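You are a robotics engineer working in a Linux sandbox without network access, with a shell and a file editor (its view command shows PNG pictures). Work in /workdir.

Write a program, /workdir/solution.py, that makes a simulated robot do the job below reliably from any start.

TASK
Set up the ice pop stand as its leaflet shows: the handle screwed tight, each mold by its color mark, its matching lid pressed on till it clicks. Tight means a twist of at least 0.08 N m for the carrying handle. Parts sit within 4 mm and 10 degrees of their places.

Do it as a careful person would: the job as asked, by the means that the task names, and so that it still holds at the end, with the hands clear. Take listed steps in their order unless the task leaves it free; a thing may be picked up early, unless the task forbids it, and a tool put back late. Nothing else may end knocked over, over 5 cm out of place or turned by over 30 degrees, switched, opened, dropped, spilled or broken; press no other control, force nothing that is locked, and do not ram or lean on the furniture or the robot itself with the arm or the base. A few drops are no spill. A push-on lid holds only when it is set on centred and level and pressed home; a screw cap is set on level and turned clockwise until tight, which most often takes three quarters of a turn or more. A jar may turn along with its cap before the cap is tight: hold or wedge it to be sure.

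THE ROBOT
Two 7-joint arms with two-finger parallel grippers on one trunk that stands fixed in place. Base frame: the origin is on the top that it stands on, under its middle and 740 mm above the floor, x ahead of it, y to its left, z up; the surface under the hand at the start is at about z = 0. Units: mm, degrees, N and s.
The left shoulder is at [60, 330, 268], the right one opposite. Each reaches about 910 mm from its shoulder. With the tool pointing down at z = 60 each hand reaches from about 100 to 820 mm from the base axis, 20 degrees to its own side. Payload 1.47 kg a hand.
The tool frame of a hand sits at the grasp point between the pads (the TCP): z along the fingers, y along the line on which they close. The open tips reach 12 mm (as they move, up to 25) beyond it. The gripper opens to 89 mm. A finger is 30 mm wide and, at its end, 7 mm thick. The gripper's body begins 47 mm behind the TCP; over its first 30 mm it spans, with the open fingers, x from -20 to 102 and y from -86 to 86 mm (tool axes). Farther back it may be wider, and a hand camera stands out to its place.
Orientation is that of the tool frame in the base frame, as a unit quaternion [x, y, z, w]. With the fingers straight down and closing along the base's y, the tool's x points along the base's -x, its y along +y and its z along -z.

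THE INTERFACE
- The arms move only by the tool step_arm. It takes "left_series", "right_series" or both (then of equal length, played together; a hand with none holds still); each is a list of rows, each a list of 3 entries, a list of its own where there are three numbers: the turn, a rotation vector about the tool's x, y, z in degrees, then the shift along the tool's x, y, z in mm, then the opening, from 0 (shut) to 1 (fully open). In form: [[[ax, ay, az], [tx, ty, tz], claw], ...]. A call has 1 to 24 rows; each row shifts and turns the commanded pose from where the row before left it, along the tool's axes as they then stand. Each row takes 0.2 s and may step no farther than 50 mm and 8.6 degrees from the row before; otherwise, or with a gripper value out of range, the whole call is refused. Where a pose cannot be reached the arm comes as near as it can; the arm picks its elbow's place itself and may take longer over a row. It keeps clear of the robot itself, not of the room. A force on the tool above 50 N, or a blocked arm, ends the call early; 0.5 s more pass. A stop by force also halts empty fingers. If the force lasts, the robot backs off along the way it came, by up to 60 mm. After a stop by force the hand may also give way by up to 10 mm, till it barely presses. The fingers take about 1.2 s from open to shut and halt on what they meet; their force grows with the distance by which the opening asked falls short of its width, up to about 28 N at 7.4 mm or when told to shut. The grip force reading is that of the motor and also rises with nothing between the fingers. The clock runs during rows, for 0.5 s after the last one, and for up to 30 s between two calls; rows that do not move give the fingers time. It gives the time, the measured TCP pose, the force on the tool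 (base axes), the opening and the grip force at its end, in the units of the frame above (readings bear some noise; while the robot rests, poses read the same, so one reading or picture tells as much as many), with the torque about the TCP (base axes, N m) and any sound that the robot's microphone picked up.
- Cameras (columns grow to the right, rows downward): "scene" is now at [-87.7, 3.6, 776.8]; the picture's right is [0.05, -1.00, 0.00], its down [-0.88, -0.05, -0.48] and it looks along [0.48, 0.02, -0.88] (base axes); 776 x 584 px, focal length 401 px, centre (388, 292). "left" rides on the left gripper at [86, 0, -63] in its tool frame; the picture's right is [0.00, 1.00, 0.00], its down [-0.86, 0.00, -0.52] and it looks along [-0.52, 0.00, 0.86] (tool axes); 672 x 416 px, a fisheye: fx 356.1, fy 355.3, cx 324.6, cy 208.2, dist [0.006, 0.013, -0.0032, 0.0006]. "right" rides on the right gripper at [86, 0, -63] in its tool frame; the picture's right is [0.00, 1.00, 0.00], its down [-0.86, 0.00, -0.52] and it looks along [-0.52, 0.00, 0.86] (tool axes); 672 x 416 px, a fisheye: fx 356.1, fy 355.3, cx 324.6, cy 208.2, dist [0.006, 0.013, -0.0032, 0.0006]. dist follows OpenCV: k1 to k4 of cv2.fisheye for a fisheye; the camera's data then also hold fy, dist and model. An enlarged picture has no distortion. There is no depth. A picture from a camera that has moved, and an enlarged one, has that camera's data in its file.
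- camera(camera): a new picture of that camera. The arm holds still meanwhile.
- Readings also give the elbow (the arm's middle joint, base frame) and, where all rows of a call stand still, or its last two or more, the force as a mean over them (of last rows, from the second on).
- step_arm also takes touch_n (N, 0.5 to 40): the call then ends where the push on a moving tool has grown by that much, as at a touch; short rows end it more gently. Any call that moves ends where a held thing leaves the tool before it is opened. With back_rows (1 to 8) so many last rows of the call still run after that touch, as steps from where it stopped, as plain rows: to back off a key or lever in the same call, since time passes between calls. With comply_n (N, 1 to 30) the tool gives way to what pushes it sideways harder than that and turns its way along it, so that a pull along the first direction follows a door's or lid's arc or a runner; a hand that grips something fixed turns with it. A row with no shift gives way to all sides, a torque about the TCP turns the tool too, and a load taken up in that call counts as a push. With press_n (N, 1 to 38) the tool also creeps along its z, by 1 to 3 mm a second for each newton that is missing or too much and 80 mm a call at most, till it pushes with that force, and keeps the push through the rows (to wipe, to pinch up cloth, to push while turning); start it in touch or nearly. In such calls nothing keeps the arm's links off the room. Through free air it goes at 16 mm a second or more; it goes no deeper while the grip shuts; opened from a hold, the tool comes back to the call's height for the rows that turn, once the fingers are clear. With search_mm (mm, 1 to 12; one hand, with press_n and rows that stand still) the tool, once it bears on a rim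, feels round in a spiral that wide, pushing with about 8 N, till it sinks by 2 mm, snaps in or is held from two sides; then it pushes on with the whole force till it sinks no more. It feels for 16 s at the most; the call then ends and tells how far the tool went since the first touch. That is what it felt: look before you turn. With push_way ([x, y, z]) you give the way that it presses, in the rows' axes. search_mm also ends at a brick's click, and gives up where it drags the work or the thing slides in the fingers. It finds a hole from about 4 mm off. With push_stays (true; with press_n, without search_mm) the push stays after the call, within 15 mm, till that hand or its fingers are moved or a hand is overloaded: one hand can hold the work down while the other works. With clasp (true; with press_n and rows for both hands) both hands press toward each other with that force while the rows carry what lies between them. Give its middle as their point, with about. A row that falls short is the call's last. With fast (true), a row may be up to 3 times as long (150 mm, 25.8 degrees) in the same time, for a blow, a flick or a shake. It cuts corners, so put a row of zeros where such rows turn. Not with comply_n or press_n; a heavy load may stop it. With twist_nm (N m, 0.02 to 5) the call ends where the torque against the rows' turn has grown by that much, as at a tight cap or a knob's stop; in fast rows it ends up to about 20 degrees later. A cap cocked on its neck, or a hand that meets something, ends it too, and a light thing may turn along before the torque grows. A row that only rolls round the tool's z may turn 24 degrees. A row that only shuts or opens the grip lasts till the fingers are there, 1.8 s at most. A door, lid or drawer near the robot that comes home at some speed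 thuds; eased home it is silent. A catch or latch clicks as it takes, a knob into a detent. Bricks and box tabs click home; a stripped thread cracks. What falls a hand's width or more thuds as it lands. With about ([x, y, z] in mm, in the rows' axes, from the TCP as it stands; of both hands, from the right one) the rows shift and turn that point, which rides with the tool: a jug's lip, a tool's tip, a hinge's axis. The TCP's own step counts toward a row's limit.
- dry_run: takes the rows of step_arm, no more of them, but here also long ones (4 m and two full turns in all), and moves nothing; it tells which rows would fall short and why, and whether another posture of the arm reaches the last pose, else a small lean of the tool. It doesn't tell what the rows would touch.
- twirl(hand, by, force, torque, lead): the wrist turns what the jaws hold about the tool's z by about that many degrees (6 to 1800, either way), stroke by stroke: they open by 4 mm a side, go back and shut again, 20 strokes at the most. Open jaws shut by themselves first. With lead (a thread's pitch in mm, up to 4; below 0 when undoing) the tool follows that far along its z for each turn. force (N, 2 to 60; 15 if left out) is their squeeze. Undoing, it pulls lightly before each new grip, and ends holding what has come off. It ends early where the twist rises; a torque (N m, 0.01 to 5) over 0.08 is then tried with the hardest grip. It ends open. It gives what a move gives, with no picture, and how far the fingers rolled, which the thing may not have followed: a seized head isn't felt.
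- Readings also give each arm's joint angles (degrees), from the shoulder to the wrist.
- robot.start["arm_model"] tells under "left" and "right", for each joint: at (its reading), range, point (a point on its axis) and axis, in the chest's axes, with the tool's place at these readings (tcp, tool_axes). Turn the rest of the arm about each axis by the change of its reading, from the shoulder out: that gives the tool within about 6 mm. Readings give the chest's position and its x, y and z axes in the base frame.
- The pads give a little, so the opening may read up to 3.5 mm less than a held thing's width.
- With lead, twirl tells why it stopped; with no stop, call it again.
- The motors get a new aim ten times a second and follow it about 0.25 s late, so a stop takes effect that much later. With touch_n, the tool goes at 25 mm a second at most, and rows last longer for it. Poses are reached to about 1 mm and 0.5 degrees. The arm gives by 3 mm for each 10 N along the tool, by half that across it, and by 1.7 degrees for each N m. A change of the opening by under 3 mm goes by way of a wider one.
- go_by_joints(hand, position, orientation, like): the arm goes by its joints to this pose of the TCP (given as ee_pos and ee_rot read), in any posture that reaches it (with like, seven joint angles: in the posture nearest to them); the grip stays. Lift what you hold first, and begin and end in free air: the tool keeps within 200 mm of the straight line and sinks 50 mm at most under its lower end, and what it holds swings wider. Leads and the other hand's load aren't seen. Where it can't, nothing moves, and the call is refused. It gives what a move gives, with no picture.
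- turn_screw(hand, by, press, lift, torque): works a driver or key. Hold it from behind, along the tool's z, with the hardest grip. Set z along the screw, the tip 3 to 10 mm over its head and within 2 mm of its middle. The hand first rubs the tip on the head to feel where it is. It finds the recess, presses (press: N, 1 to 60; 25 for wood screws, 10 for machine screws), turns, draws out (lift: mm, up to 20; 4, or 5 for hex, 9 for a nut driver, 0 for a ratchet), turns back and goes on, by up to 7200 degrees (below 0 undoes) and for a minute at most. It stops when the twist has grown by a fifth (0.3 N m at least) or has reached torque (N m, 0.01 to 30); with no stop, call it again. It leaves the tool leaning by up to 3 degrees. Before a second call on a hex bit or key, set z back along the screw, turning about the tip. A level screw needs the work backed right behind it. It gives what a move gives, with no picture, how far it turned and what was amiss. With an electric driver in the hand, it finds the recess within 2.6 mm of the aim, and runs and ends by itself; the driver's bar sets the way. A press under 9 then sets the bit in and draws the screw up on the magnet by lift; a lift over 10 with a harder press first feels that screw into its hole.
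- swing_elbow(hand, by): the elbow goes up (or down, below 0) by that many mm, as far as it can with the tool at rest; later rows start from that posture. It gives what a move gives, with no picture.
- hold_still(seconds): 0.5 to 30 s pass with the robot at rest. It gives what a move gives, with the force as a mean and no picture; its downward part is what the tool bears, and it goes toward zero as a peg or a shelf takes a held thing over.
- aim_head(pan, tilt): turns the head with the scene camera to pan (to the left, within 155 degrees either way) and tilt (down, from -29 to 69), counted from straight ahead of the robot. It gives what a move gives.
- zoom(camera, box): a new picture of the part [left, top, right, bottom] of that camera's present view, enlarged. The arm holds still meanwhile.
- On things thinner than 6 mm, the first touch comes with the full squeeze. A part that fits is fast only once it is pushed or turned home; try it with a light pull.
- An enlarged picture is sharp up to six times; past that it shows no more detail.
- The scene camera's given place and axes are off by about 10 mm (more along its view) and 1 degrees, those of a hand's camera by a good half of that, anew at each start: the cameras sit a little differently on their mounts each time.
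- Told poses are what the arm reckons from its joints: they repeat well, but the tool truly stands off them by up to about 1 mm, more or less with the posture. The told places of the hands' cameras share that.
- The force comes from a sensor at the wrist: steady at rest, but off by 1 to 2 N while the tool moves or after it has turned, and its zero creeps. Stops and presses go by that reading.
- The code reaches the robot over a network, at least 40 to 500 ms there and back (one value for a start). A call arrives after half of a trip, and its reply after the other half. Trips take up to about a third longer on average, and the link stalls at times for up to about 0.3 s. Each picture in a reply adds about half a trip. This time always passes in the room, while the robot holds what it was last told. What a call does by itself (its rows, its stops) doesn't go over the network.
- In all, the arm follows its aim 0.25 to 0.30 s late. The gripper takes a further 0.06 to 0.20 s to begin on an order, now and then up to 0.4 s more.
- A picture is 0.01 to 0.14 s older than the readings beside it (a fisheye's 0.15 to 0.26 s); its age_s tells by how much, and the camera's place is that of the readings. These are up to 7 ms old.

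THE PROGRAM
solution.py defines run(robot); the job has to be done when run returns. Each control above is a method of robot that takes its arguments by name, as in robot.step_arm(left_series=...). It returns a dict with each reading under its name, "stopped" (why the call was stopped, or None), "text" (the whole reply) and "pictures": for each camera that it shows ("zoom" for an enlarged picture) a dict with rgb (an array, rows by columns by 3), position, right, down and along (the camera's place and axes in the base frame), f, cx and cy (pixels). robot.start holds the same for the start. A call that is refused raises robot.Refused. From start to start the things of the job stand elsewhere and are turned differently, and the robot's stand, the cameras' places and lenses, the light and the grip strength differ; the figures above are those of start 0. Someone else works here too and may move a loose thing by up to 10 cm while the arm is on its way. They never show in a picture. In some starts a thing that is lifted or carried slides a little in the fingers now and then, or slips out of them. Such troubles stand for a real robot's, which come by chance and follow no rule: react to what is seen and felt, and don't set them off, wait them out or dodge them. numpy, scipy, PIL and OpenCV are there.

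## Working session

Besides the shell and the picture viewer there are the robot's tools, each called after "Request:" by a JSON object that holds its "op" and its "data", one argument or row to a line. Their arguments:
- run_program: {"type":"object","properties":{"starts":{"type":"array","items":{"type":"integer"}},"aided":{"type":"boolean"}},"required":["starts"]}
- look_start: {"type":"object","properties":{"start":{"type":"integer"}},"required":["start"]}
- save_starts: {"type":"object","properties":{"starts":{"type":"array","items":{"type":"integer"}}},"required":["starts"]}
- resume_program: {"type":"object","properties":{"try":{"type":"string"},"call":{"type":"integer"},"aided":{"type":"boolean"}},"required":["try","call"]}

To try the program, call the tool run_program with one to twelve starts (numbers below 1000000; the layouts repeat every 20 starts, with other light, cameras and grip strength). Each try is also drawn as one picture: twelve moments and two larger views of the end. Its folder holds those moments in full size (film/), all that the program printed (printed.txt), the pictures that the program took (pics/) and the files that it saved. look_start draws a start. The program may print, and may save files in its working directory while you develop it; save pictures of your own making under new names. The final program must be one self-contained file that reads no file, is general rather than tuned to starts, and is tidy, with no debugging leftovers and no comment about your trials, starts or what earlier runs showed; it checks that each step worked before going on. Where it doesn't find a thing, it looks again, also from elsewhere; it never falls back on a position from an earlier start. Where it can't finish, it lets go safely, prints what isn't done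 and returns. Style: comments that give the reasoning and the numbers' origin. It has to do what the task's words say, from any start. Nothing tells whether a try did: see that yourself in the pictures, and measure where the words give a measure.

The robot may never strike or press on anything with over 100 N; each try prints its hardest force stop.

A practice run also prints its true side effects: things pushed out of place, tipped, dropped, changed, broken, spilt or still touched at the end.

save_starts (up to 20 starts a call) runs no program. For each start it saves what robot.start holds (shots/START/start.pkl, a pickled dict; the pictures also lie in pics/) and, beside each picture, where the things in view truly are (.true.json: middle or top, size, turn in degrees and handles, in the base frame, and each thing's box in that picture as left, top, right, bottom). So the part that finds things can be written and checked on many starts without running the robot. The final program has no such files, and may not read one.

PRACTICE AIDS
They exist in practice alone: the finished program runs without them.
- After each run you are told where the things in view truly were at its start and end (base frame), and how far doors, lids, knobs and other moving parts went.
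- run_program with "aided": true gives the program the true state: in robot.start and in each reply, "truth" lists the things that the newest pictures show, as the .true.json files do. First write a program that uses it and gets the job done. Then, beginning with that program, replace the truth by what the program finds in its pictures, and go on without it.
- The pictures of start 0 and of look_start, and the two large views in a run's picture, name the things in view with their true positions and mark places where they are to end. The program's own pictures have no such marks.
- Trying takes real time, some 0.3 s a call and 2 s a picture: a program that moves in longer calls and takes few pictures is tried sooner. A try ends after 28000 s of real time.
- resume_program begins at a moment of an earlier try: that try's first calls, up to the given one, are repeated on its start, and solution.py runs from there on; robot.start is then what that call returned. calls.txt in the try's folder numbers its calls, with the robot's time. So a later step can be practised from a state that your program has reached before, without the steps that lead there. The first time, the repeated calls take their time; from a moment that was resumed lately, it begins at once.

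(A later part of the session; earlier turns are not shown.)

Request:
{"op": "run_program", "data": {
  "starts": [137,139,140,143,147,154],
  "aided": true
}}

```text
start 137: the program ran to its end; ended at 113 s after 62 calls; force stops 0; side effects: none; picture: runs/023_start137/film.png
truly, at the start (base frame, mm): pop stand middle [290.0, -1.0, 25.0], turned -94.0 degrees; pop mold middle [270.0, 197.0, 21.0], turned -80.0 degrees; pop mold middle [393.0, 218.0, 21.0], turned -80.0 degrees; pop mold middle [314.0, 292.0, 21.0], turned -80.0 degrees; pop mold middle [427.0, 312.0, 21.0], turned -80.0 degrees; pop mold middle [276.0, -175.0, 21.0], turned -89.0 degrees; pop mold middle [362.0, -260.0, 21.0], turned -89.0 degrees; stick lid middle [410.0, 83.0, 71.0], turned -90.0 degrees; stick lid middle [410.0, 7.0, 71.0], turned -90.0 degrees; stick lid middle [410.0, -69.0, 71.0], turned -90.0 degrees; stick lid middle [478.0, 83.0, 71.0], turned -90.0 degrees; stick lid middle [478.0, 7.0, 71.0], turned -90.0 degrees; stick lid middle [478.0, -69.0, 71.0], turned -90.0 degrees; carrying handle middle [448.0, -171.0, 82.0], turned -89.0 degrees; lid rack middle [449.0, 7.0, 40.0], turned -90.0 degrees; handle board middle [364.0, -217.0, 16.0], turned -89.0 degrees
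truly, at the end (base frame, mm): pop stand middle [290.0, -1.0, 25.0], turned -94.0 degrees; pop mold middle [270.0, 197.0, 21.0], turned -80.0 degrees; pop mold middle [393.0, 218.0, 21.0], turned -80.0 degrees; pop mold middle [314.0, 292.0, 21.0], turned -80.0 degrees; pop mold middle [427.0, 312.0, 21.0], turned -80.0 degrees; pop mold middle [276.0, -175.0, 21.0], turned -89.0 degrees; pop mold middle [362.0, -260.0, 21.0], turned -89.0 degrees; stick lid middle [410.0, 83.0, 71.0], turned -90.0 degrees; stick lid middle [410.0, 7.0, 71.0], turned -90.0 degrees; stick lid middle [410.0, -69.0, 71.0], turned -90.0 degrees; stick lid middle [478.0, 83.0, 71.0], turned -90.0 degrees; stick lid middle [478.0, 7.0, 71.0], turned -90.0 degrees; stick lid middle [478.0, -69.0, 71.0], turned -90.0 degrees; carrying handle middle [448.0, -171.0, 82.0], turned -89.0 degrees; mold board middle [348.0, 254.0, 16.0], turned -80.0 degrees; handle board middle [364.0, -217.0, 16.0], turned -89.0 degrees
 rack any v12(s1) s0.88 [454.7  21.7  80. ] h0  0.4s
   fit28 lid yellow v12(s1) s0.68 [488.   97.8  80. ] h1 err[10.1 14.8  0. ] tilt 0/0 0.2s
   fit29 lid blue v12(s1) s0.68 [489.  -54.1  80. ] h1 err[11.  14.9 -0. ] tilt 0/0 0.2s
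   fit30 lid pink v12(s1) s0.82 [420.1  21.6  79.9] h0 err[10.1 14.6 -0.1] tilt 0/0 0.2s
   fit31 lid purple v12(s1) s0.68 [488.4  21.9  80. ] h0 err[10.4 14.9 -0. ] tilt 0/0 0.2s
   fit32 lid black v12(s1) s0.78 [420.4 -54.3  80. ] h0 err[10.4 14.7  0. ] tilt 0/0 0.2s
   fit33 lid green v12(s1) s0.93 [420.   97.6  80. ] h1 err[10.  14.6 -0. ] tilt 0/0 0.2s
   fit34 stand any v13(l1) s0.53 [288.9  64.3  38.4] h-5 err[-1.2 65.3  0.9] tilt 0/0 0.3s
   fit35 stand any v14(l1) s0.75 [293.6  72.3  37.6] h-5 err[ 3.5 73.3  0.1] tilt 0/0 0.4s
   fit36 stand any v15(l1) s0.67 [301.2  67.8  36.3] h-5 err[11.3 68.8 -1.2] tilt 0/0 0.5s
   fit37 stand any v16(l1) s0.50 [300.3  67.3  34.7] h-5 err[10.3 68.2 -2.8] tilt 0/0 0.5s
   fit38 stand any v17(l1) s0.67 [289.5  70.   36.1] h-5 err[-0.5 71.1 -1.4] tilt 0/0 0.3s
Trouble: the left camera did not find the stand.
   fit39 stand any v18(s1) s0.64 [304.6  79.1  39. ] h-4 err[14.6 80.1  1.5] tilt 0/0 0.2s
   fit40 rack any v18(s1) s0.88 [454.7  21.7  80. ] h0  0.4s
   fit41 lid yellow v18(s1) s0.68 [488.   97.9  80. ] h1 err[10.1 14.9  0. ] tilt 0/0 0.2s
   fit42 lid blue v18(s1) s0.65 [489.1 -54.1  80. ] h1 err[11.1 14.9 -0. ] tilt 0/0 0.2s
   fit43 lid pink v18(s1) s0.82 [420.1  21.6  79.9] h0 err[10.1 14.6 -0.1] tilt 0/0 0.2s
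   fit44 lid purple v18(s1) s0.68 [488.4  21.9  80. ] h0 err[10.4 14.9 -0. ] tilt 0/0 0.2s
   fit45 lid black v18(s1) s0.78 [420.4 -54.3  80. ] h0 err[10.4 14.7  0. ] tilt 0/0 0.2s
   fit46 lid green v18(s1) s0.93 [420.   97.6  80. ] h1 err[10.  14.6 -0. ] tilt 0/0 0.2s
   fit47 stand any v19(l1) s0.62 [288.4  64.7  37.8] h-5 err[-1.7 65.7  0.3] tilt 0/0 0.3s
   fit48 stand any v20(l1) s0.75 [293.5  72.2  38.3] h-5 err[ 3.4 73.3  0.8] tilt 0/0 0.3s
   fit49 stand any v21(l1) s0.66 [301.4  67.2  36.6] h-5 err[11.5 68.2 -0.9] tilt 0/0 0.4s
   fit50 stand any v22(l1) s0.50 [300.2  67.6  34.5] h-5 err[10.1 68.6 -3. ] tilt 0/0 0.4s
   fit51 stand any v23(l1) s0.67 [289.4  70.   36.1] h-5 err[-0.6 71.  -1.4] tilt 0/0 0.3s
Trouble: the left camera did not find the stand.
Not done: handle, yellow mold, blue mold, pink mold, purple mold, black mold, green mold, yellow lid, blue lid, pink lid, purple lid, black lid, green lid
END calls 62 views 24 t 112 cpu 22 real 308 rss 199

start 139: the program ran to its end; ended at 1493 s after 510 calls; force stops 0; side effects: none; picture: runs/023_start139/film.png
truly, at the start (base frame, mm): pop stand middle [303.0, -7.0, 25.0], turned -90.0 degrees; pop mold middle [261.0, 217.0, 21.0], turned -97.0 degrees; pop mold middle [385.0, 201.0, 21.0], turned -97.0 degrees; pop mold middle [331.0, 295.0, 21.0], turned -97.0 degrees; pop mold middle [445.0, 280.0, 21.0], turned -97.0 degrees; pop mold middle [286.0, -170.0, 21.0], turned -90.0 degrees; pop mold middle [371.0, -256.0, 21.0], turned -90.0 degrees; stick lid middle [410.0, 83.0, 71.0], turned -90.0 degrees; stick lid middle [410.0, 7.0, 71.0], turned -90.0 degrees; stick lid middle [410.0, -69.0, 71.0], turned -90.0 degrees; stick lid middle [478.0, 83.0, 71.0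], turned -90.0 degrees; stick lid middle [478.0, 7.0, 71.0], turned -90.0 degrees; stick lid middle [478.0, -69.0, 71.0], turned -90.0 degrees; carrying handle middle [419.0, -149.0, 82.0], turned 180.0 degrees; handle board middle [374.0, -213.0, 16.0], turned -90.0 degrees; lid rack middle [449.0, 7.0, 40.0], turned -90.0 degrees
truly, at the end (base frame, mm): pop stand middle [303.0, -8.0, 25.0], turned -90.0 degrees; pop mold middle [270.0, -73.0, 50.0], turned -89.0 degrees; pop mold middle [335.0, -73.0, 50.0], turned 90.0 degrees; pop mold middle [270.0, 59.0, 50.0], turned -91.0 degrees; pop mold middle [335.0, -7.0, 50.0], turned 91.0 degrees; pop mold middle [270.0, -7.0, 50.0], turned -90.0 degrees; pop mold middle [336.0, 59.0, 50.0], turned 90.0 degrees; stick lid middle [270.0, 59.0, 83.0], turned -91.0 degrees; stick lid middle [336.0, 59.0, 83.0], turned -90.0 degrees; stick lid middle [270.0, -7.0, 83.0], turned 90.0 degrees; stick lid middle [335.0, -73.0, 83.0], turned 89.0 degrees; stick lid middle [270.0, -73.0, 83.0], turned -89.0 degrees; stick lid middle [335.0, -7.0, 83.0], turned 91.0 degrees; carrying handle middle [303.0, -8.0, 109.0], turned 145.0 degrees; mold board middle [353.0, 249.0, 16.0], turned -97.0 degrees; handle board middle [374.0, -213.0, 16.0], turned -90.0 degrees
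rr[ -9.3 -38.9  31.9] tilt 78/104 0.0s
   fit241 lid green v115(s1) s0.33 [219.2 112.6  35.6] h-73 err[-20.1 -15.   14.5] tilt 70/104 0.0s
   fit242 lid green v115(s1) s0.20 [248.7  28.8  61.2] h-161 err[-19.4  27.6 -25.2] tilt 68/0 0.0s
   fit243 lid green v115(s1) s0.27 [250.5 136.9  24.1] h24 err[-4.6  2.3  4.5] tilt 80/104 0.0s
[471 t1393] locate green lid  
   fit244 lid green v118(l3) s0.86 [239.7 126.8  16.3] h-156 err[ 0.7 -0.7  0.7] tilt 105/104 0.4s
   fit245 lid green v118(l3) s0.86 [239.7 126.8  16.2] h-156 err[ 0.7 -0.7  0.6] tilt 105/104 2.2s
   fit246 lid green v118(l3) s0.28 [252.4 138.9  22.1] h-156 err[-2.6  4.3  1.8] tilt 76/104 0.3s
[478 t1412] fetch green lid
[479 t1412] pick green lid left side 
   fit247 lid green v119(l1) s0.97 [239.9 127.1  16.3] h-156 err[ 0.8 -0.4  0.6] tilt 105/104 0.2s
   fit248 lid green v120(l1) s1.00 [240.9 127.2  16.2] h-156 err[ 1.8 -0.3  0.6] tilt 105/104 0.2s
[487 t1435] hand_over left
   fit249 lid green v122(r2) s0.82 [330.7 210.6 148.4] h-90 err[ 0.7  0.8 -0.3] tilt 66/65 0.2s
[501 t1470] press_lid right 
   fit250 stand any v123(r1) s1.00 [304.2  -7.7  37.2] h-0 err[ 1.2  0.3 -0.3] tilt 0/0 0.1s
   fit251 lid green v123(r1) s0.95 [266.7  59.4 209.3] h-0 err[ 1.9 -0.5 -0.7] tilt 1/1 0.1s
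   fit252 mold green v123(r1) s0.93 [271.9  59.5  92.7] h-1 err[ 0.9 -0.5  0.2] tilt 0/0 0.0s
   [504 t1482] step_arm right [271.8  59.8 127.9] F[ 0.4 -0.3  0.6] w21.9 stopped in row 22 (right hand): TOUCH heard: snap
   fit253 lid green v124(r1) s0.85 [272.   59.   91.5] h-1 err[ 2.3  0.  -0.5] tilt 2/0 0.1s
[507 t1485] inspect
[507 t1485] look_round
   fit254 rack any v125(s1) s0.85 [302.3  -7.5  37.1] h-0  0.5s
   fit255 handle None v126(s1) s0.97 [301.8  -7.6  37.3] h-0 err[-0.4  0.4 -0.2] tilt 1/0 0.0s
   fit256 lid yellow v126(s1) s0.76 [335.5 -73.1  92.5] h-1 err[ 0.6 -0.2  0.5] tilt 1/0 0.1s
   fit257 lid blue v126(s1) s0.64 [335.   -7.1  92.6] h1 err[-0.  -0.1  0.6] tilt 0/0 0.1s
   fit258 lid blue v126(s1) s0.64 [335.   -7.1  92.6] h1 err[-0.  -0.1  0.6] tilt 0/0 0.2s
   fit259 lid pink v126(s1) s0.77 [335.5  58.7  92.3] h1 err[-0.4 -0.3  0.3] tilt 1/0 0.2s
   fit260 lid purple v126(s1) s0.81 [270.6 -73.   92.2] h1 err[ 0.8 -0.1  0.2] tilt 1/0 0.1s
   fit261 lid black v126(s1) s0.81 [270.4  -7.2  92.3] h0 err[ 0.5 -0.3  0.3] tilt 0/0 0.2s
   fit262 lid green v126(s1) s0.82 [270.2  58.8  92.6] h-1 err[ 0.3 -0.2  0.6] tilt 1/0 0.2s
All parts are fitted.
END calls 510 views 127 t 1491 cpu 205 real 3105 rss 924

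start 140: the program ran to its end; ended at 118 s after 62 calls; force stops 0; side effects: none; picture: runs/023_start140/film.png
truly, at the start (base frame, mm): pop stand middle [240.0, -3.0, 25.0], turned -94.0 degrees; pop mold middle [218.0, 197.0, 21.0], turned -86.0 degrees; pop mold middle [342.0, 206.0, 21.0], turned -86.0 degrees; pop mold middle [271.0, 287.0, 21.0], turned -86.0 degrees; pop mold middle [385.0, 296.0, 21.0], turned -86.0 degrees; pop mold middle [236.0, -170.0, 21.0], turned -90.0 degrees; pop mold middle [321.0, -256.0, 21.0], turned -90.0 degrees; stick lid middle [360.0, 83.0, 71.0], turned -90.0 degrees; stick lid middle [360.0, 7.0, 71.0], turned -90.0 degrees; stick lid middle [360.0, -69.0, 71.0], turned -90.0 degrees; stick lid middle [428.0, 83.0, 71.0], turned -90.0 degrees; stick lid middle [428.0, 7.0, 71.0], turned -90.0 degrees; stick lid middle [428.0, -69.0, 71.0], turned -90.0 degrees; carrying handle middle [399.0, -214.0, 82.0], turned 177.0 degrees; ice pop leaflet middle [579.0, -4.0, 133.0], turned -91.0 degrees; lid rack middle [399.0, 7.0, 40.0], turned -90.0 degrees
truly, at the end (base frame, mm): pop stand middle [240.0, -3.0, 25.0], turned -94.0 degrees; pop mold middle [218.0, 197.0, 21.0], turned -86.0 degrees; pop mold middle [342.0, 206.0, 21.0], turned -86.0 degrees; pop mold middle [271.0, 287.0, 21.0], turned -86.0 degrees; pop mold middle [385.0, 296.0, 21.0], turned -86.0 degrees; pop mold middle [236.0, -170.0, 21.0], turned -90.0 degrees; pop mold middle [321.0, -256.0, 21.0], turned -90.0 degrees; stick lid middle [360.0, 83.0, 71.0], turned -90.0 degrees; stick lid middle [360.0, 7.0, 71.0], turned -90.0 degrees; stick lid middle [360.0, -69.0, 71.0], turned -90.0 degrees; stick lid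 middle [428.0, 83.0, 71.0], turned -90.0 degrees; stick lid middle [428.0, 7.0, 71.0], turned -90.0 degrees; stick lid middle [428.0, -69.0, 71.0], turned -90.0 degrees; carrying handle middle [399.0, -214.0, 82.0], turned 177.0 degrees; mold board middle [301.0, 246.0, 16.0], turned -86.0 degrees; handle board middle [324.0, -213.0, 16.0], turned -90.0 degrees
80. ] h0  0.4s
   fit28 lid yellow v12(s1) s0.70 [453.1  68.3  80.1] h0 err[ 25.1 -14.8   0.1] tilt 0/0 0.2s
   fit29 lid blue v12(s1) s0.68 [454.7 -87.   80.1] h0 err[ 26.7 -18.    0.1] tilt 0/0 0.2s
   fit30 lid pink v12(s1) s1.00 [383.8  -9.2  80. ] h0 err[ 23.8 -16.2  -0. ] tilt 0/0 0.2s
   fit31 lid purple v12(s1) s0.72 [453.3  -9.   80.1] h0 err[ 25.3 -16.    0.1] tilt 0/0 0.2s
   fit32 lid black v12(s1) s0.85 [383.6 -86.6  80. ] h-0 err[ 23.7 -17.6   0. ] tilt 0/0 0.2s
   fit33 lid green v12(s1) s0.95 [382.2  68.6  80. ] h1 err[ 22.2 -14.4  -0. ] tilt 0/0 0.2s
   fit34 stand any v13(l1) s0.54 [245.8  64.8  36.6] h-4 err[ 5.8 67.8 -0.9] tilt 0/0 0.3s
   fit35 stand any v14(l1) s0.74 [245.7  62.   36.1] h-4 err[ 5.8 65.  -1.4] tilt 0/0 0.3s
   fit36 stand any v15(l1) s0.69 [245.1  61.9  36.4] h-4 err[ 5.  64.8 -1.1] tilt 0/0 0.5s
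   fit37 stand any v16(l1) s0.52 [243.5  62.5  36.9] h-4 err[ 3.5 65.5 -0.6] tilt 0/0 0.4s
   fit38 stand any v17(l1) s0.69 [246.8  63.4  36.2] h-4 err[ 6.9 66.5 -1.3] tilt 0/0 0.3s
Trouble: the left camera did not find the stand.
   fit39 stand any v18(s1) s0.66 [258.5  46.7  51.5] h-4 err[18.5 49.7 14. ] tilt 0/0 0.2s
   fit40 rack any v18(s1) s0.77 [418.7  -9.1  80. ] h0  0.4s
   fit41 lid yellow v18(s1) s0.70 [453.1  68.2  80.1] h1 err[ 25.1 -14.8   0.1] tilt 0/0 0.2s
   fit42 lid blue v18(s1) s0.70 [454.7 -86.9  80.1] h0 err[ 26.7 -18.    0.1] tilt 0/0 0.2s
   fit43 lid pink v18(s1) s0.98 [383.8  -9.2  80. ] h0 err[ 23.8 -16.2  -0. ] tilt 0/0 0.2s
   fit44 lid purple v18(s1) s0.72 [453.3  -9.   80.1] h0 err[ 25.3 -16.    0.1] tilt 0/0 0.2s
   fit45 lid black v18(s1) s0.85 [383.6 -86.6  80. ] h-0 err[ 23.7 -17.6   0. ] tilt 0/0 0.3s
   fit46 lid green v18(s1) s0.93 [382.2  68.6  80. ] h1 err[ 22.2 -14.4  -0. ] tilt 0/0 0.2s
   fit47 stand any v19(l1) s0.58 [245.5  64.7  35.9] h-4 err[ 5.6 67.7 -1.6] tilt 0/0 0.3s
   fit48 stand any v20(l1) s0.75 [245.8  63.   36.5] h-4 err[ 5.8 65.9 -1. ] tilt 0/0 0.4s
   fit49 stand any v21(l1) s0.66 [244.7  62.2  36.5] h-4 err[ 4.6 65.1 -1. ] tilt 1/0 0.4s
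   fit50 stand any v22(l1) s0.50 [243.3  62.2  36.9] h-4 err[ 3.2 65.2 -0.6] tilt 0/0 0.4s
   fit51 stand any v23(l1) s0.68 [246.7  63.4  36.2] h-4 err[ 6.7 66.4 -1.3] tilt 0/0 0.3s
Trouble: the left camera did not find the stand.
Not done: handle, yellow mold, blue mold, pink mold, purple mold, black mold, green mold, yellow lid, blue lid, pink lid, purple lid, black lid, green lid
END calls 62 views 24 t 118 cpu 23 real 296 rss 198

start 143: the program ran to its end; ended at 1239 s after 470 calls; force stops 0; side effects: none; picture: runs/023_start143/film.png
truly, at the start (base frame, mm): pop stand middle [253.0, 43.0, 25.0], turned -90.0 degrees; pop mold middle [232.0, 250.0, 21.0], turned -92.0 degrees; pop mold middle [357.0, 246.0, 21.0], turned -92.0 degrees; pop mold middle [294.0, 334.0, 21.0], turned -92.0 degrees; pop mold middle [409.0, 331.0, 21.0], turned -92.0 degrees; pop mold middle [225.0, -127.0, 21.0], turned -92.0 degrees; pop mold middle [307.0, -215.0, 21.0], turned -92.0 degrees; stick lid middle [360.0, 133.0, 71.0], turned -90.0 degrees; stick lid middle [360.0, 57.0, 71.0], turned -90.0 degrees; stick lid middle [360.0, -19.0, 71.0], turned -90.0 degrees; stick lid middle [428.0, 133.0, 71.0], turned -90.0 degrees; stick lid middle [428.0, 57.0, 71.0], turned -90.0 degrees; stick lid middle [428.0, -19.0, 71.0], turned -90.0 degrees; carrying handle middle [397.0, -130.0, 82.0], turned -92.0 degrees; ice pop leaflet middle [579.0, 49.0, 133.0], turned -92.0 degrees; handle board middle [311.0, -172.0, 16.0], turned -92.0 degrees
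truly, at the end (base frame, mm): pop stand middle [253.0, 43.0, 25.0], turned -90.0 degrees; pop mold middle [221.0, -23.0, 50.0], turned -88.0 degrees; pop mold middle [285.0, -24.0, 50.0], turned 90.0 degrees; pop mold middle [221.0, 110.0, 50.0], turned -90.0 degrees; pop mold middle [286.0, 43.0, 50.0], turned 91.0 degrees; pop mold middle [222.0, 44.0, 50.0], turned -91.0 degrees; pop mold middle [286.0, 110.0, 50.0], turned 90.0 degrees; stick lid middle [221.0, 110.0, 83.0], turned -89.0 degrees; stick lid middle [286.0, 110.0, 83.0], turned -89.0 degrees; stick lid middle [222.0, 44.0, 83.0], turned 90.0 degrees; stick lid middle [285.0, -24.0, 83.0], turned 90.0 degrees; stick lid middle [221.0, -23.0, 83.0], turned -89.0 degrees; stick lid middle [286.0, 43.0, 83.0], turned 91.0 degrees; carrying handle middle [253.0, 43.0, 109.0], turned -86.0 degrees; mold board middle [320.0, 290.0, 16.0], turned -92.0 degrees; handle board middle [311.0, -172.0, 16.0], turned -92.0 degrees
t end 
   fit223 lid black v110(r1) s0.83 [360.1 -17.7  79.7] h-0 err[-0.9 -0.6 -0.3] tilt 1/0 0.2s
   fit224 lid black v111(r1) s0.92 [360.1 -16.9  79.2] h-0 err[-0.8  0.1 -0.8] tilt 1/0 0.2s
[444 t1183] press_lid right 
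   fit225 stand any v112(r1) s0.96 [253.1  43.3  37.3] h-0 err[ 0.1  0.3 -0.2] tilt 0/0 0.1s
   fit226 lid black v112(r1) s0.72 [217.3  42.  209.6] h179 err[ 0.4 -0.  -0.4] tilt 1/1 0.1s
   fit227 lid black v112(r1) s0.73 [217.3  42.  209.6] h179 err[ 0.5 -0.1 -0.4] tilt 1/1 0.3s
   fit228 mold black v112(r1) s0.90 [221.9  44.   92.8] h-1 err[-0.1 -0.1  0.3] tilt 0/0 0.0s
   [447 t1193] step_arm right [222.   44.7 127.8] F[ 0.1 -0.1  0.8] w22.0 stopped in row 22 (right hand): TOUCH heard: snap
   fit229 lid black v113(r1) s0.83 [222.1  44.5  91.8] h-1 err[ 0.4  0.4 -0.2] tilt 2/0 0.1s
[450 t1197] fetch green lid
[452 t1202] pick green lid left end 
   fit230 lid green v114(l1) s0.93 [362.3 133.1  79.8] h-0 err[ 2.2  0.1 -0.2] tilt 0/0 0.2s
   fit231 lid green v115(l1) s0.89 [362.  132.7  79.4] h-1 err[ 1.9 -0.3 -0.6] tilt 0/0 0.2s
[461 t1219] press_lid left 
   fit232 stand any v116(l1) s0.98 [254.4  42.7  37.3] h-0 err[ 1.4 -0.3 -0.2] tilt 0/0 0.1s
   fit233 lid green v116(l1) s0.94 [215.6 109.5 210.2] h-0 err[ 0.8 -0.5 -0.8] tilt 1/1 0.1s
   fit234 mold green v116(l1) s0.95 [222.2 109.9  92.7] h-0 err[ 1.3 -0.2  0.2] tilt 0/0 0.0s
   [464 t1230] step_arm left [221.8 109.8 128.2] F[-0.1  0.1  0.9] w22.0 stopped in row 22 (left hand): TOUCH heard: snap
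   fit235 lid green v117(l1) s0.84 [222.2 109.   91.8] h0 err[ 1.6 -1.  -0.2] tilt 2/0 0.1s
[467 t1233] inspect
[467 t1233] look_round
   fit236 rack any v118(s1) s0.81 [253.4  42.9  37.4] h-0  0.5s
   fit237 handle None v119(s1) s1.00 [252.5  43.3  37.9] h-0 err[0.7 0.1 0.4] tilt 1/0 0.0s
   fit238 lid yellow v119(s1) s0.99 [286.4 -24.8  92.8] h0 err[ 1.5 -0.8  0.8] tilt 1/0 0.2s
   fit239 lid blue v119(s1) s0.72 [286.5  42.8  93.5] h1 err[ 0.5 -0.3  1.5] tilt 0/0 0.2s
   fit240 lid blue v119(s1) s0.88 [287.4  42.8  92.9] h1 err[ 1.4 -0.2  0.9] tilt 0/0 0.2s
   fit241 lid pink v119(s1) s0.77 [287.3 110.5  93.3] h1 err[1.4 0.5 1.3] tilt 1/0 0.2s
   fit242 lid purple v119(s1) s0.83 [220.7 -23.5  93. ] h1 err[-0.1 -0.4  1. ] tilt 1/0 0.2s
   fit243 lid black v119(s1) s0.86 [222.3  44.3  93. ] h-1 err[0.4 0.3 1. ] tilt 0/0 0.1s
   fit244 lid green v119(s1) s0.86 [221.4 110.5  92.9] h0 err[0.5 0.5 0.9] tilt 0/0 0.1s
All parts are fitted.
END calls 470 views 120 t 1238 cpu 211 real 2817 rss 890

start 147: the program ran to its end; ended at 2817 s after 762 calls; force stops 0; side effects: none; picture: runs/023_start147/film.png
truly, at the start (base frame, mm): pop stand middle [200.0, 103.0, 25.0], turned -99.0 degrees; pop mold middle [218.0, 302.0, 21.0], turned -89.0 degrees; pop mold middle [343.0, 305.0, 21.0], turned -89.0 degrees; pop mold middle [276.0, 389.0, 21.0], turned -89.0 degrees; pop mold middle [391.0, 392.0, 21.0], turned -89.0 degrees; pop mold middle [236.0, -70.0, 21.0], turned -90.0 degrees; pop mold middle [321.0, -156.0, 21.0], turned -90.0 degrees; stick lid middle [360.0, 183.0, 71.0], turned -90.0 degrees; stick lid middle [360.0, 107.0, 71.0], turned -90.0 degrees; stick lid middle [360.0, 31.0, 71.0], turned -90.0 degrees; stick lid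 middle [428.0, 183.0, 71.0], turned -90.0 degrees; stick lid middle [428.0, 107.0, 71.0], turned -90.0 degrees; stick lid middle [428.0, 31.0, 71.0], turned -90.0 degrees; carrying handle middle [380.0, -125.0, 82.0], turned -94.0 degrees; handle board middle [324.0, -113.0, 16.0], turned -90.0 degrees; mold board middle [305.0, 347.0, 16.0], turned -89.0 degrees
truly, at the end (base frame, mm): pop stand middle [162.0, 124.0, 25.0], turned 173.0 degrees; pop mold middle [250.0, -178.0, 53.0], turned 88.0 degrees; pop mold middle [200.0, -175.0, 53.0], turned 90.0 degrees; pop mold middle [205.0, -81.0, 21.0], turned -173.0 degrees; pop mold middle [319.0, 281.0, 31.0], turned -173.0 degrees; pop mold middle [300.0, -100.0, 21.0], turned -88.0 degrees; pop mold middle [343.0, 363.0, 31.0], turned -86.0 degrees; stick lid middle [378.0, 173.0, 87.0], turned -87.0 degrees; stick lid middle [360.0, 107.0, 71.0], turned -90.0 degrees; stick lid middle [360.0, 31.0, 71.0], turned -90.0 degrees; stick lid middle [435.0, 170.0, 77.0], turned -85.0 degrees; stick lid middle [428.0, 107.0, 71.0], turned -90.0 degrees; stick lid middle [428.0, 31.0, 71.0], turned -90.0 degrees; carrying handle middle [162.0, 124.0, 109.0], turned -111.0 degrees; mold board middle [305.0, 347.0, 16.0], turned -89.0 degrees; purple t-shirt middle [267.0, -645.0, 29.0], its own corners (two of the hem, then the upper outer ends) [[288.0, -596.0, 2.0], [282.0, -662.0, 1.0], [286.0, -728.0, 1.0], [230.0, -579.0, 1.0]], the middle of its top edge [256.0, -697.0, 24.0], 20% lying open
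as not found.
[750 t2792] look_round
   fit700 rack any v277(s1) s0.08 [194.3 104.4  37.1] h-11  0.2s
   fit701 rack any v277(s1) s0.19 [329.6 127.8  37.1] h-2  0.1s
Trouble: the stand was not found.
[751 t2792] look_round
   fit702 rack any v278(s1) s0.08 [194.3 104.4  37.1] h-11  0.2s
   fit703 rack any v278(s1) s0.18 [329.6 127.8  37.1] h-2  0.1s
Trouble: the stand was not found.
[752 t2792] look_round
   fit704 rack any v279(s1) s0.08 [194.3 104.4  37.1] h-11  0.2s
   fit705 rack any v279(s1) s0.19 [329.6 127.8  37.1] h-2  0.1s
Trouble: the stand was not found.
[753 t2792] look_round
   fit706 rack any v280(s1) s0.08 [194.3 104.4  37.1] h-11  0.2s
   fit707 rack any v280(s1) s0.18 [329.6 127.8  37.1] h-2  0.1s
Trouble: the stand was not found.
[754 t2792] look_round
   fit708 rack any v281(s1) s0.08 [194.3 104.4  37.1] h-11  0.2s
   fit709 rack any v281(s1) s0.18 [329.6 127.8  37.1] h-2  0.1s
Trouble: the stand was not found.
[755 t2792] look_round
   fit710 rack any v282(s1) s0.08 [194.3 104.3  37.1] h-11  0.2s
   fit711 rack any v282(s1) s0.19 [329.6 127.8  37.1] h-2  0.1s
Trouble: the stand was not found.
[756 t2792] look_round
   fit712 rack any v283(s1) s0.08 [194.3 104.4  37.1] h-11  0.2s
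   fit713 rack any v283(s1) s0.19 [329.6 127.8  37.1] h-2  0.1s
Trouble: the stand was not found.
[757 t2792] look_round
   fit714 rack any v284(s1) s0.08 [194.3 104.4  37.1] h-11  0.2s
   fit715 rack any v284(s1) s0.19 [329.6 127.8  37.1] h-2  0.1s
Trouble: the stand was not found.
[758 t2792] look_round
   fit716 rack any v285(s1) s0.08 [194.3 104.4  37.1] h-11  0.2s
   fit717 rack any v285(s1) s0.19 [329.6 127.8  37.1] h-2  0.1s
Trouble: the stand was not found.
[759 t2792] look_round
   fit718 rack any v286(s1) s0.08 [194.3 104.4  37.1] h-11  0.2s
   fit719 rack any v286(s1) s0.19 [329.6 127.8  37.1] h-2  0.1s
Trouble: the stand was not found.
[760 t2792] inspect
[760 t2792] look_round
   fit720 rack any v287(s1) s0.08 [194.3 104.4  37.1] h-11  0.2s
   fit721 rack any v287(s1) s0.18 [329.6 127.8  37.1] h-2  0.2s
Trouble: the stand was not found.
[761 t2792] inspect
[761 t2792] look_round
   fit722 rack any v288(s1) s0.08 [194.3 104.4  37.1] h-11  0.2s
   fit723 rack any v288(s1) s0.19 [329.6 127.8  37.1] h-2  0.2s
Trouble: the stand was not found.
Not done: handle, yellow mold, blue mold, pink mold, purple mold, black mold, green mold, yellow lid, blue lid, pink lid, purple lid, black lid, green lid
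END calls 762 views 289 t 2792 cpu 1330 real 5210 rss 1061

start 154: the program ran to its end; ended at 1959 s after 646 calls; force stops 0; side effects: none; picture: runs/023_start154/film.png
truly, at the start (base frame, mm): pop stand middle [234.0, 4.0, 25.0], turned -146.0 degrees; pop mold middle [280.0, 190.0, 21.0], turned -89.0 degrees; pop mold middle [405.0, 192.0, 21.0], turned -89.0 degrees; pop mold middle [338.0, 277.0, 21.0], turned -89.0 degrees; pop mold middle [453.0, 279.0, 21.0], turned -89.0 degrees; pop mold middle [286.0, -170.0, 21.0], turned -90.0 degrees; pop mold middle [371.0, -256.0, 21.0], turned -90.0 degrees; stick lid middle [410.0, 83.0, 71.0], turned -90.0 degrees; stick lid middle [410.0, 7.0, 71.0], turned -90.0 degrees; stick lid middle [410.0, -69.0, 71.0], turned -90.0 degrees; stick lid middle [478.0, 83.0, 71.0], turned -90.0 degrees; stick lid middle [478.0, 7.0, 71.0], turned -90.0 degrees; stick lid middle [478.0, -69.0, 71.0], turned -90.0 degrees; carrying handle middle [437.0, -206.0, 82.0], turned -52.0 degrees; handle board middle [374.0, -213.0, 16.0], turned -90.0 degrees; lid rack middle [449.0, 7.0, 40.0], turned -90.0 degrees
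truly, at the end (base frame, mm): pop stand middle [234.0, 4.0, 25.0], turned -146.0 degrees; pop mold middle [162.0, -6.0, 50.0], turned -144.0 degrees; pop mold middle [199.0, -60.0, 50.0], turned 34.0 degrees; pop mold middle [271.0, 68.0, 50.0], turned -144.0 degrees; pop mold middle [253.0, -23.0, 50.0], turned -147.0 degrees; pop mold middle [217.0, 31.0, 50.0], turned -146.0 degrees; pop mold middle [308.0, 14.0, 50.0], turned 34.0 degrees; stick lid middle [271.0, 68.0, 83.0], turned 36.0 degrees; stick lid middle [308.0, 14.0, 83.0], turned -146.0 degrees; stick lid middle [217.0, 31.0, 83.0], turned -146.0 degrees; stick lid middle [199.0, -60.0, 83.0], turned 33.0 degrees; stick lid middle [162.0, -6.0, 83.0], turned -144.0 degrees; stick lid middle [253.0, -23.0, 83.0], turned 33.0 degrees; carrying handle middle [234.0, 4.0, 109.0], turned -143.0 degrees; mold board middle [366.0, 234.0, 16.0], turned -89.0 degrees; handle board middle [374.0, -213.0, 16.0], turned -90.0 degrees
nap
   fit411 lid purple v180(r1) s0.84 [161.9  -5.8  91.6] h-54 err[-0.  -0.  -0.4] tilt 2/0 0.1s
[604 t1879] fetch black lid
[605 t1879] pick black lid right end 
   fit412 lid black v181(r1) s1.00 [411.7 -68.   79.4] h0 err[ 1.6  1.  -0.6] tilt 0/0 0.2s
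   fit413 lid black v182(r1) s1.00 [411.8 -68.   79. ] h0 err[ 1.8  1.  -1. ] tilt 0/0 0.2s
[616 t1901] press_lid right 
   fit414 stand any v183(r1) s0.82 [234.2   4.4  37.3] h-56 err[ 0.2  0.4 -0.2] tilt 0/0 0.1s
   fit415 lid black v183(r1) s0.76 [212.9  35.1 210.2] h-55 err[ 0.9 -0.9 -0.8] tilt 0/0 0.1s
   fit416 mold black v183(r1) s0.91 [216.7  30.2  92.8] h-56 err[-0.3  0.3  0.3] tilt 0/0 0.0s
   [619 t1910] step_arm right [216.8  31.2 133. ] F[-0.1 -0.2  1. ] w22.0 stopped in row 20 (right hand): TOUCH heard: snap
   fit417 lid black v184(r1) s0.77 [217.4  31.3  91.9] h-56 err[ 0.4  0.  -0.1] tilt 1/0 0.1s
[622 t1914] fetch green lid
[625 t1919] pick green lid left end 
   fit418 lid green v185(l1) s0.98 [409.5  83.6  79.9] h0 err[-0.5  0.6 -0.1] tilt 0/0 0.2s
   fit419 lid green v186(l1) s0.98 [409.3  82.9  79.6] h2 err[-0.7 -0.1 -0.4] tilt 0/0 0.2s
[636 t1939] press_lid left 
   fit420 stand any v187(l1) s0.96 [234.6   4.4  37.3] h-55 err[ 0.6  0.4 -0.2] tilt 0/0 0.1s
   fit421 lid green v187(l1) s0.89 [267.7  70.9 209.9] h123 err[-0.3 -1.1 -1.1] tilt 0/0 0.1s
   fit422 mold green v187(l1) s0.84 [269.9  68.7  92.9] h-54 err[-0.   0.8  0.4] tilt 0/0 0.0s
   [639 t1949] step_arm left [269.   69.  128.9] F[ 0.8 -1.6  0. ] w22.0 stopped in row 22 (left hand): TOUCH heard: snap
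   fit423 lid green v188(l1) s0.86 [270.6  68.3  91.9] h-54 err[-0.2  0.2 -0.1] tilt 1/0 0.1s
[642 t1952] inspect
[642 t1952] look_round
   fit424 rack any v189(s1) s0.74 [234.2   4.   37.4] h-56  0.4s
   fit425 handle None v190(s1) s0.78 [234.5   4.7  37.4] h-56 err[ 0.3 -0.2 -0.2] tilt 1/0 0.0s
   fit426 lid yellow v190(s1) s0.94 [198.9 -60.   93. ] h-58 err[-0.2 -0.   1. ] tilt 0/0 0.1s
   fit427 lid blue v190(s1) s0.83 [252.5 -23.   93. ] h-57 err[-0.4  0.   1. ] tilt 0/0 0.1s
   fit428 lid pink v190(s1) s0.85 [308.   13.9  93. ] h-56 err[ 0.1 -0.1  1. ] tilt 1/0 0.1s
   fit429 lid purple v190(s1) s0.76 [161.4  -5.8  92.4] h-54 err[-0.6  0.2  0.4] tilt 0/0 0.1s
   fit430 lid black v190(s1) s0.92 [216.8  31.2  92.9] h-56 err[-0.2  0.3  0.9] tilt 1/0 0.1s
   fit431 lid green v190(s1) s0.84 [271.1  68.5  93.4] h-54 err[0.1 0.5 1.4] tilt 1/0 0.1s
All parts are fitted.
END calls 646 views 191 t 1959 cpu 655 real 3839 rss 1006
```

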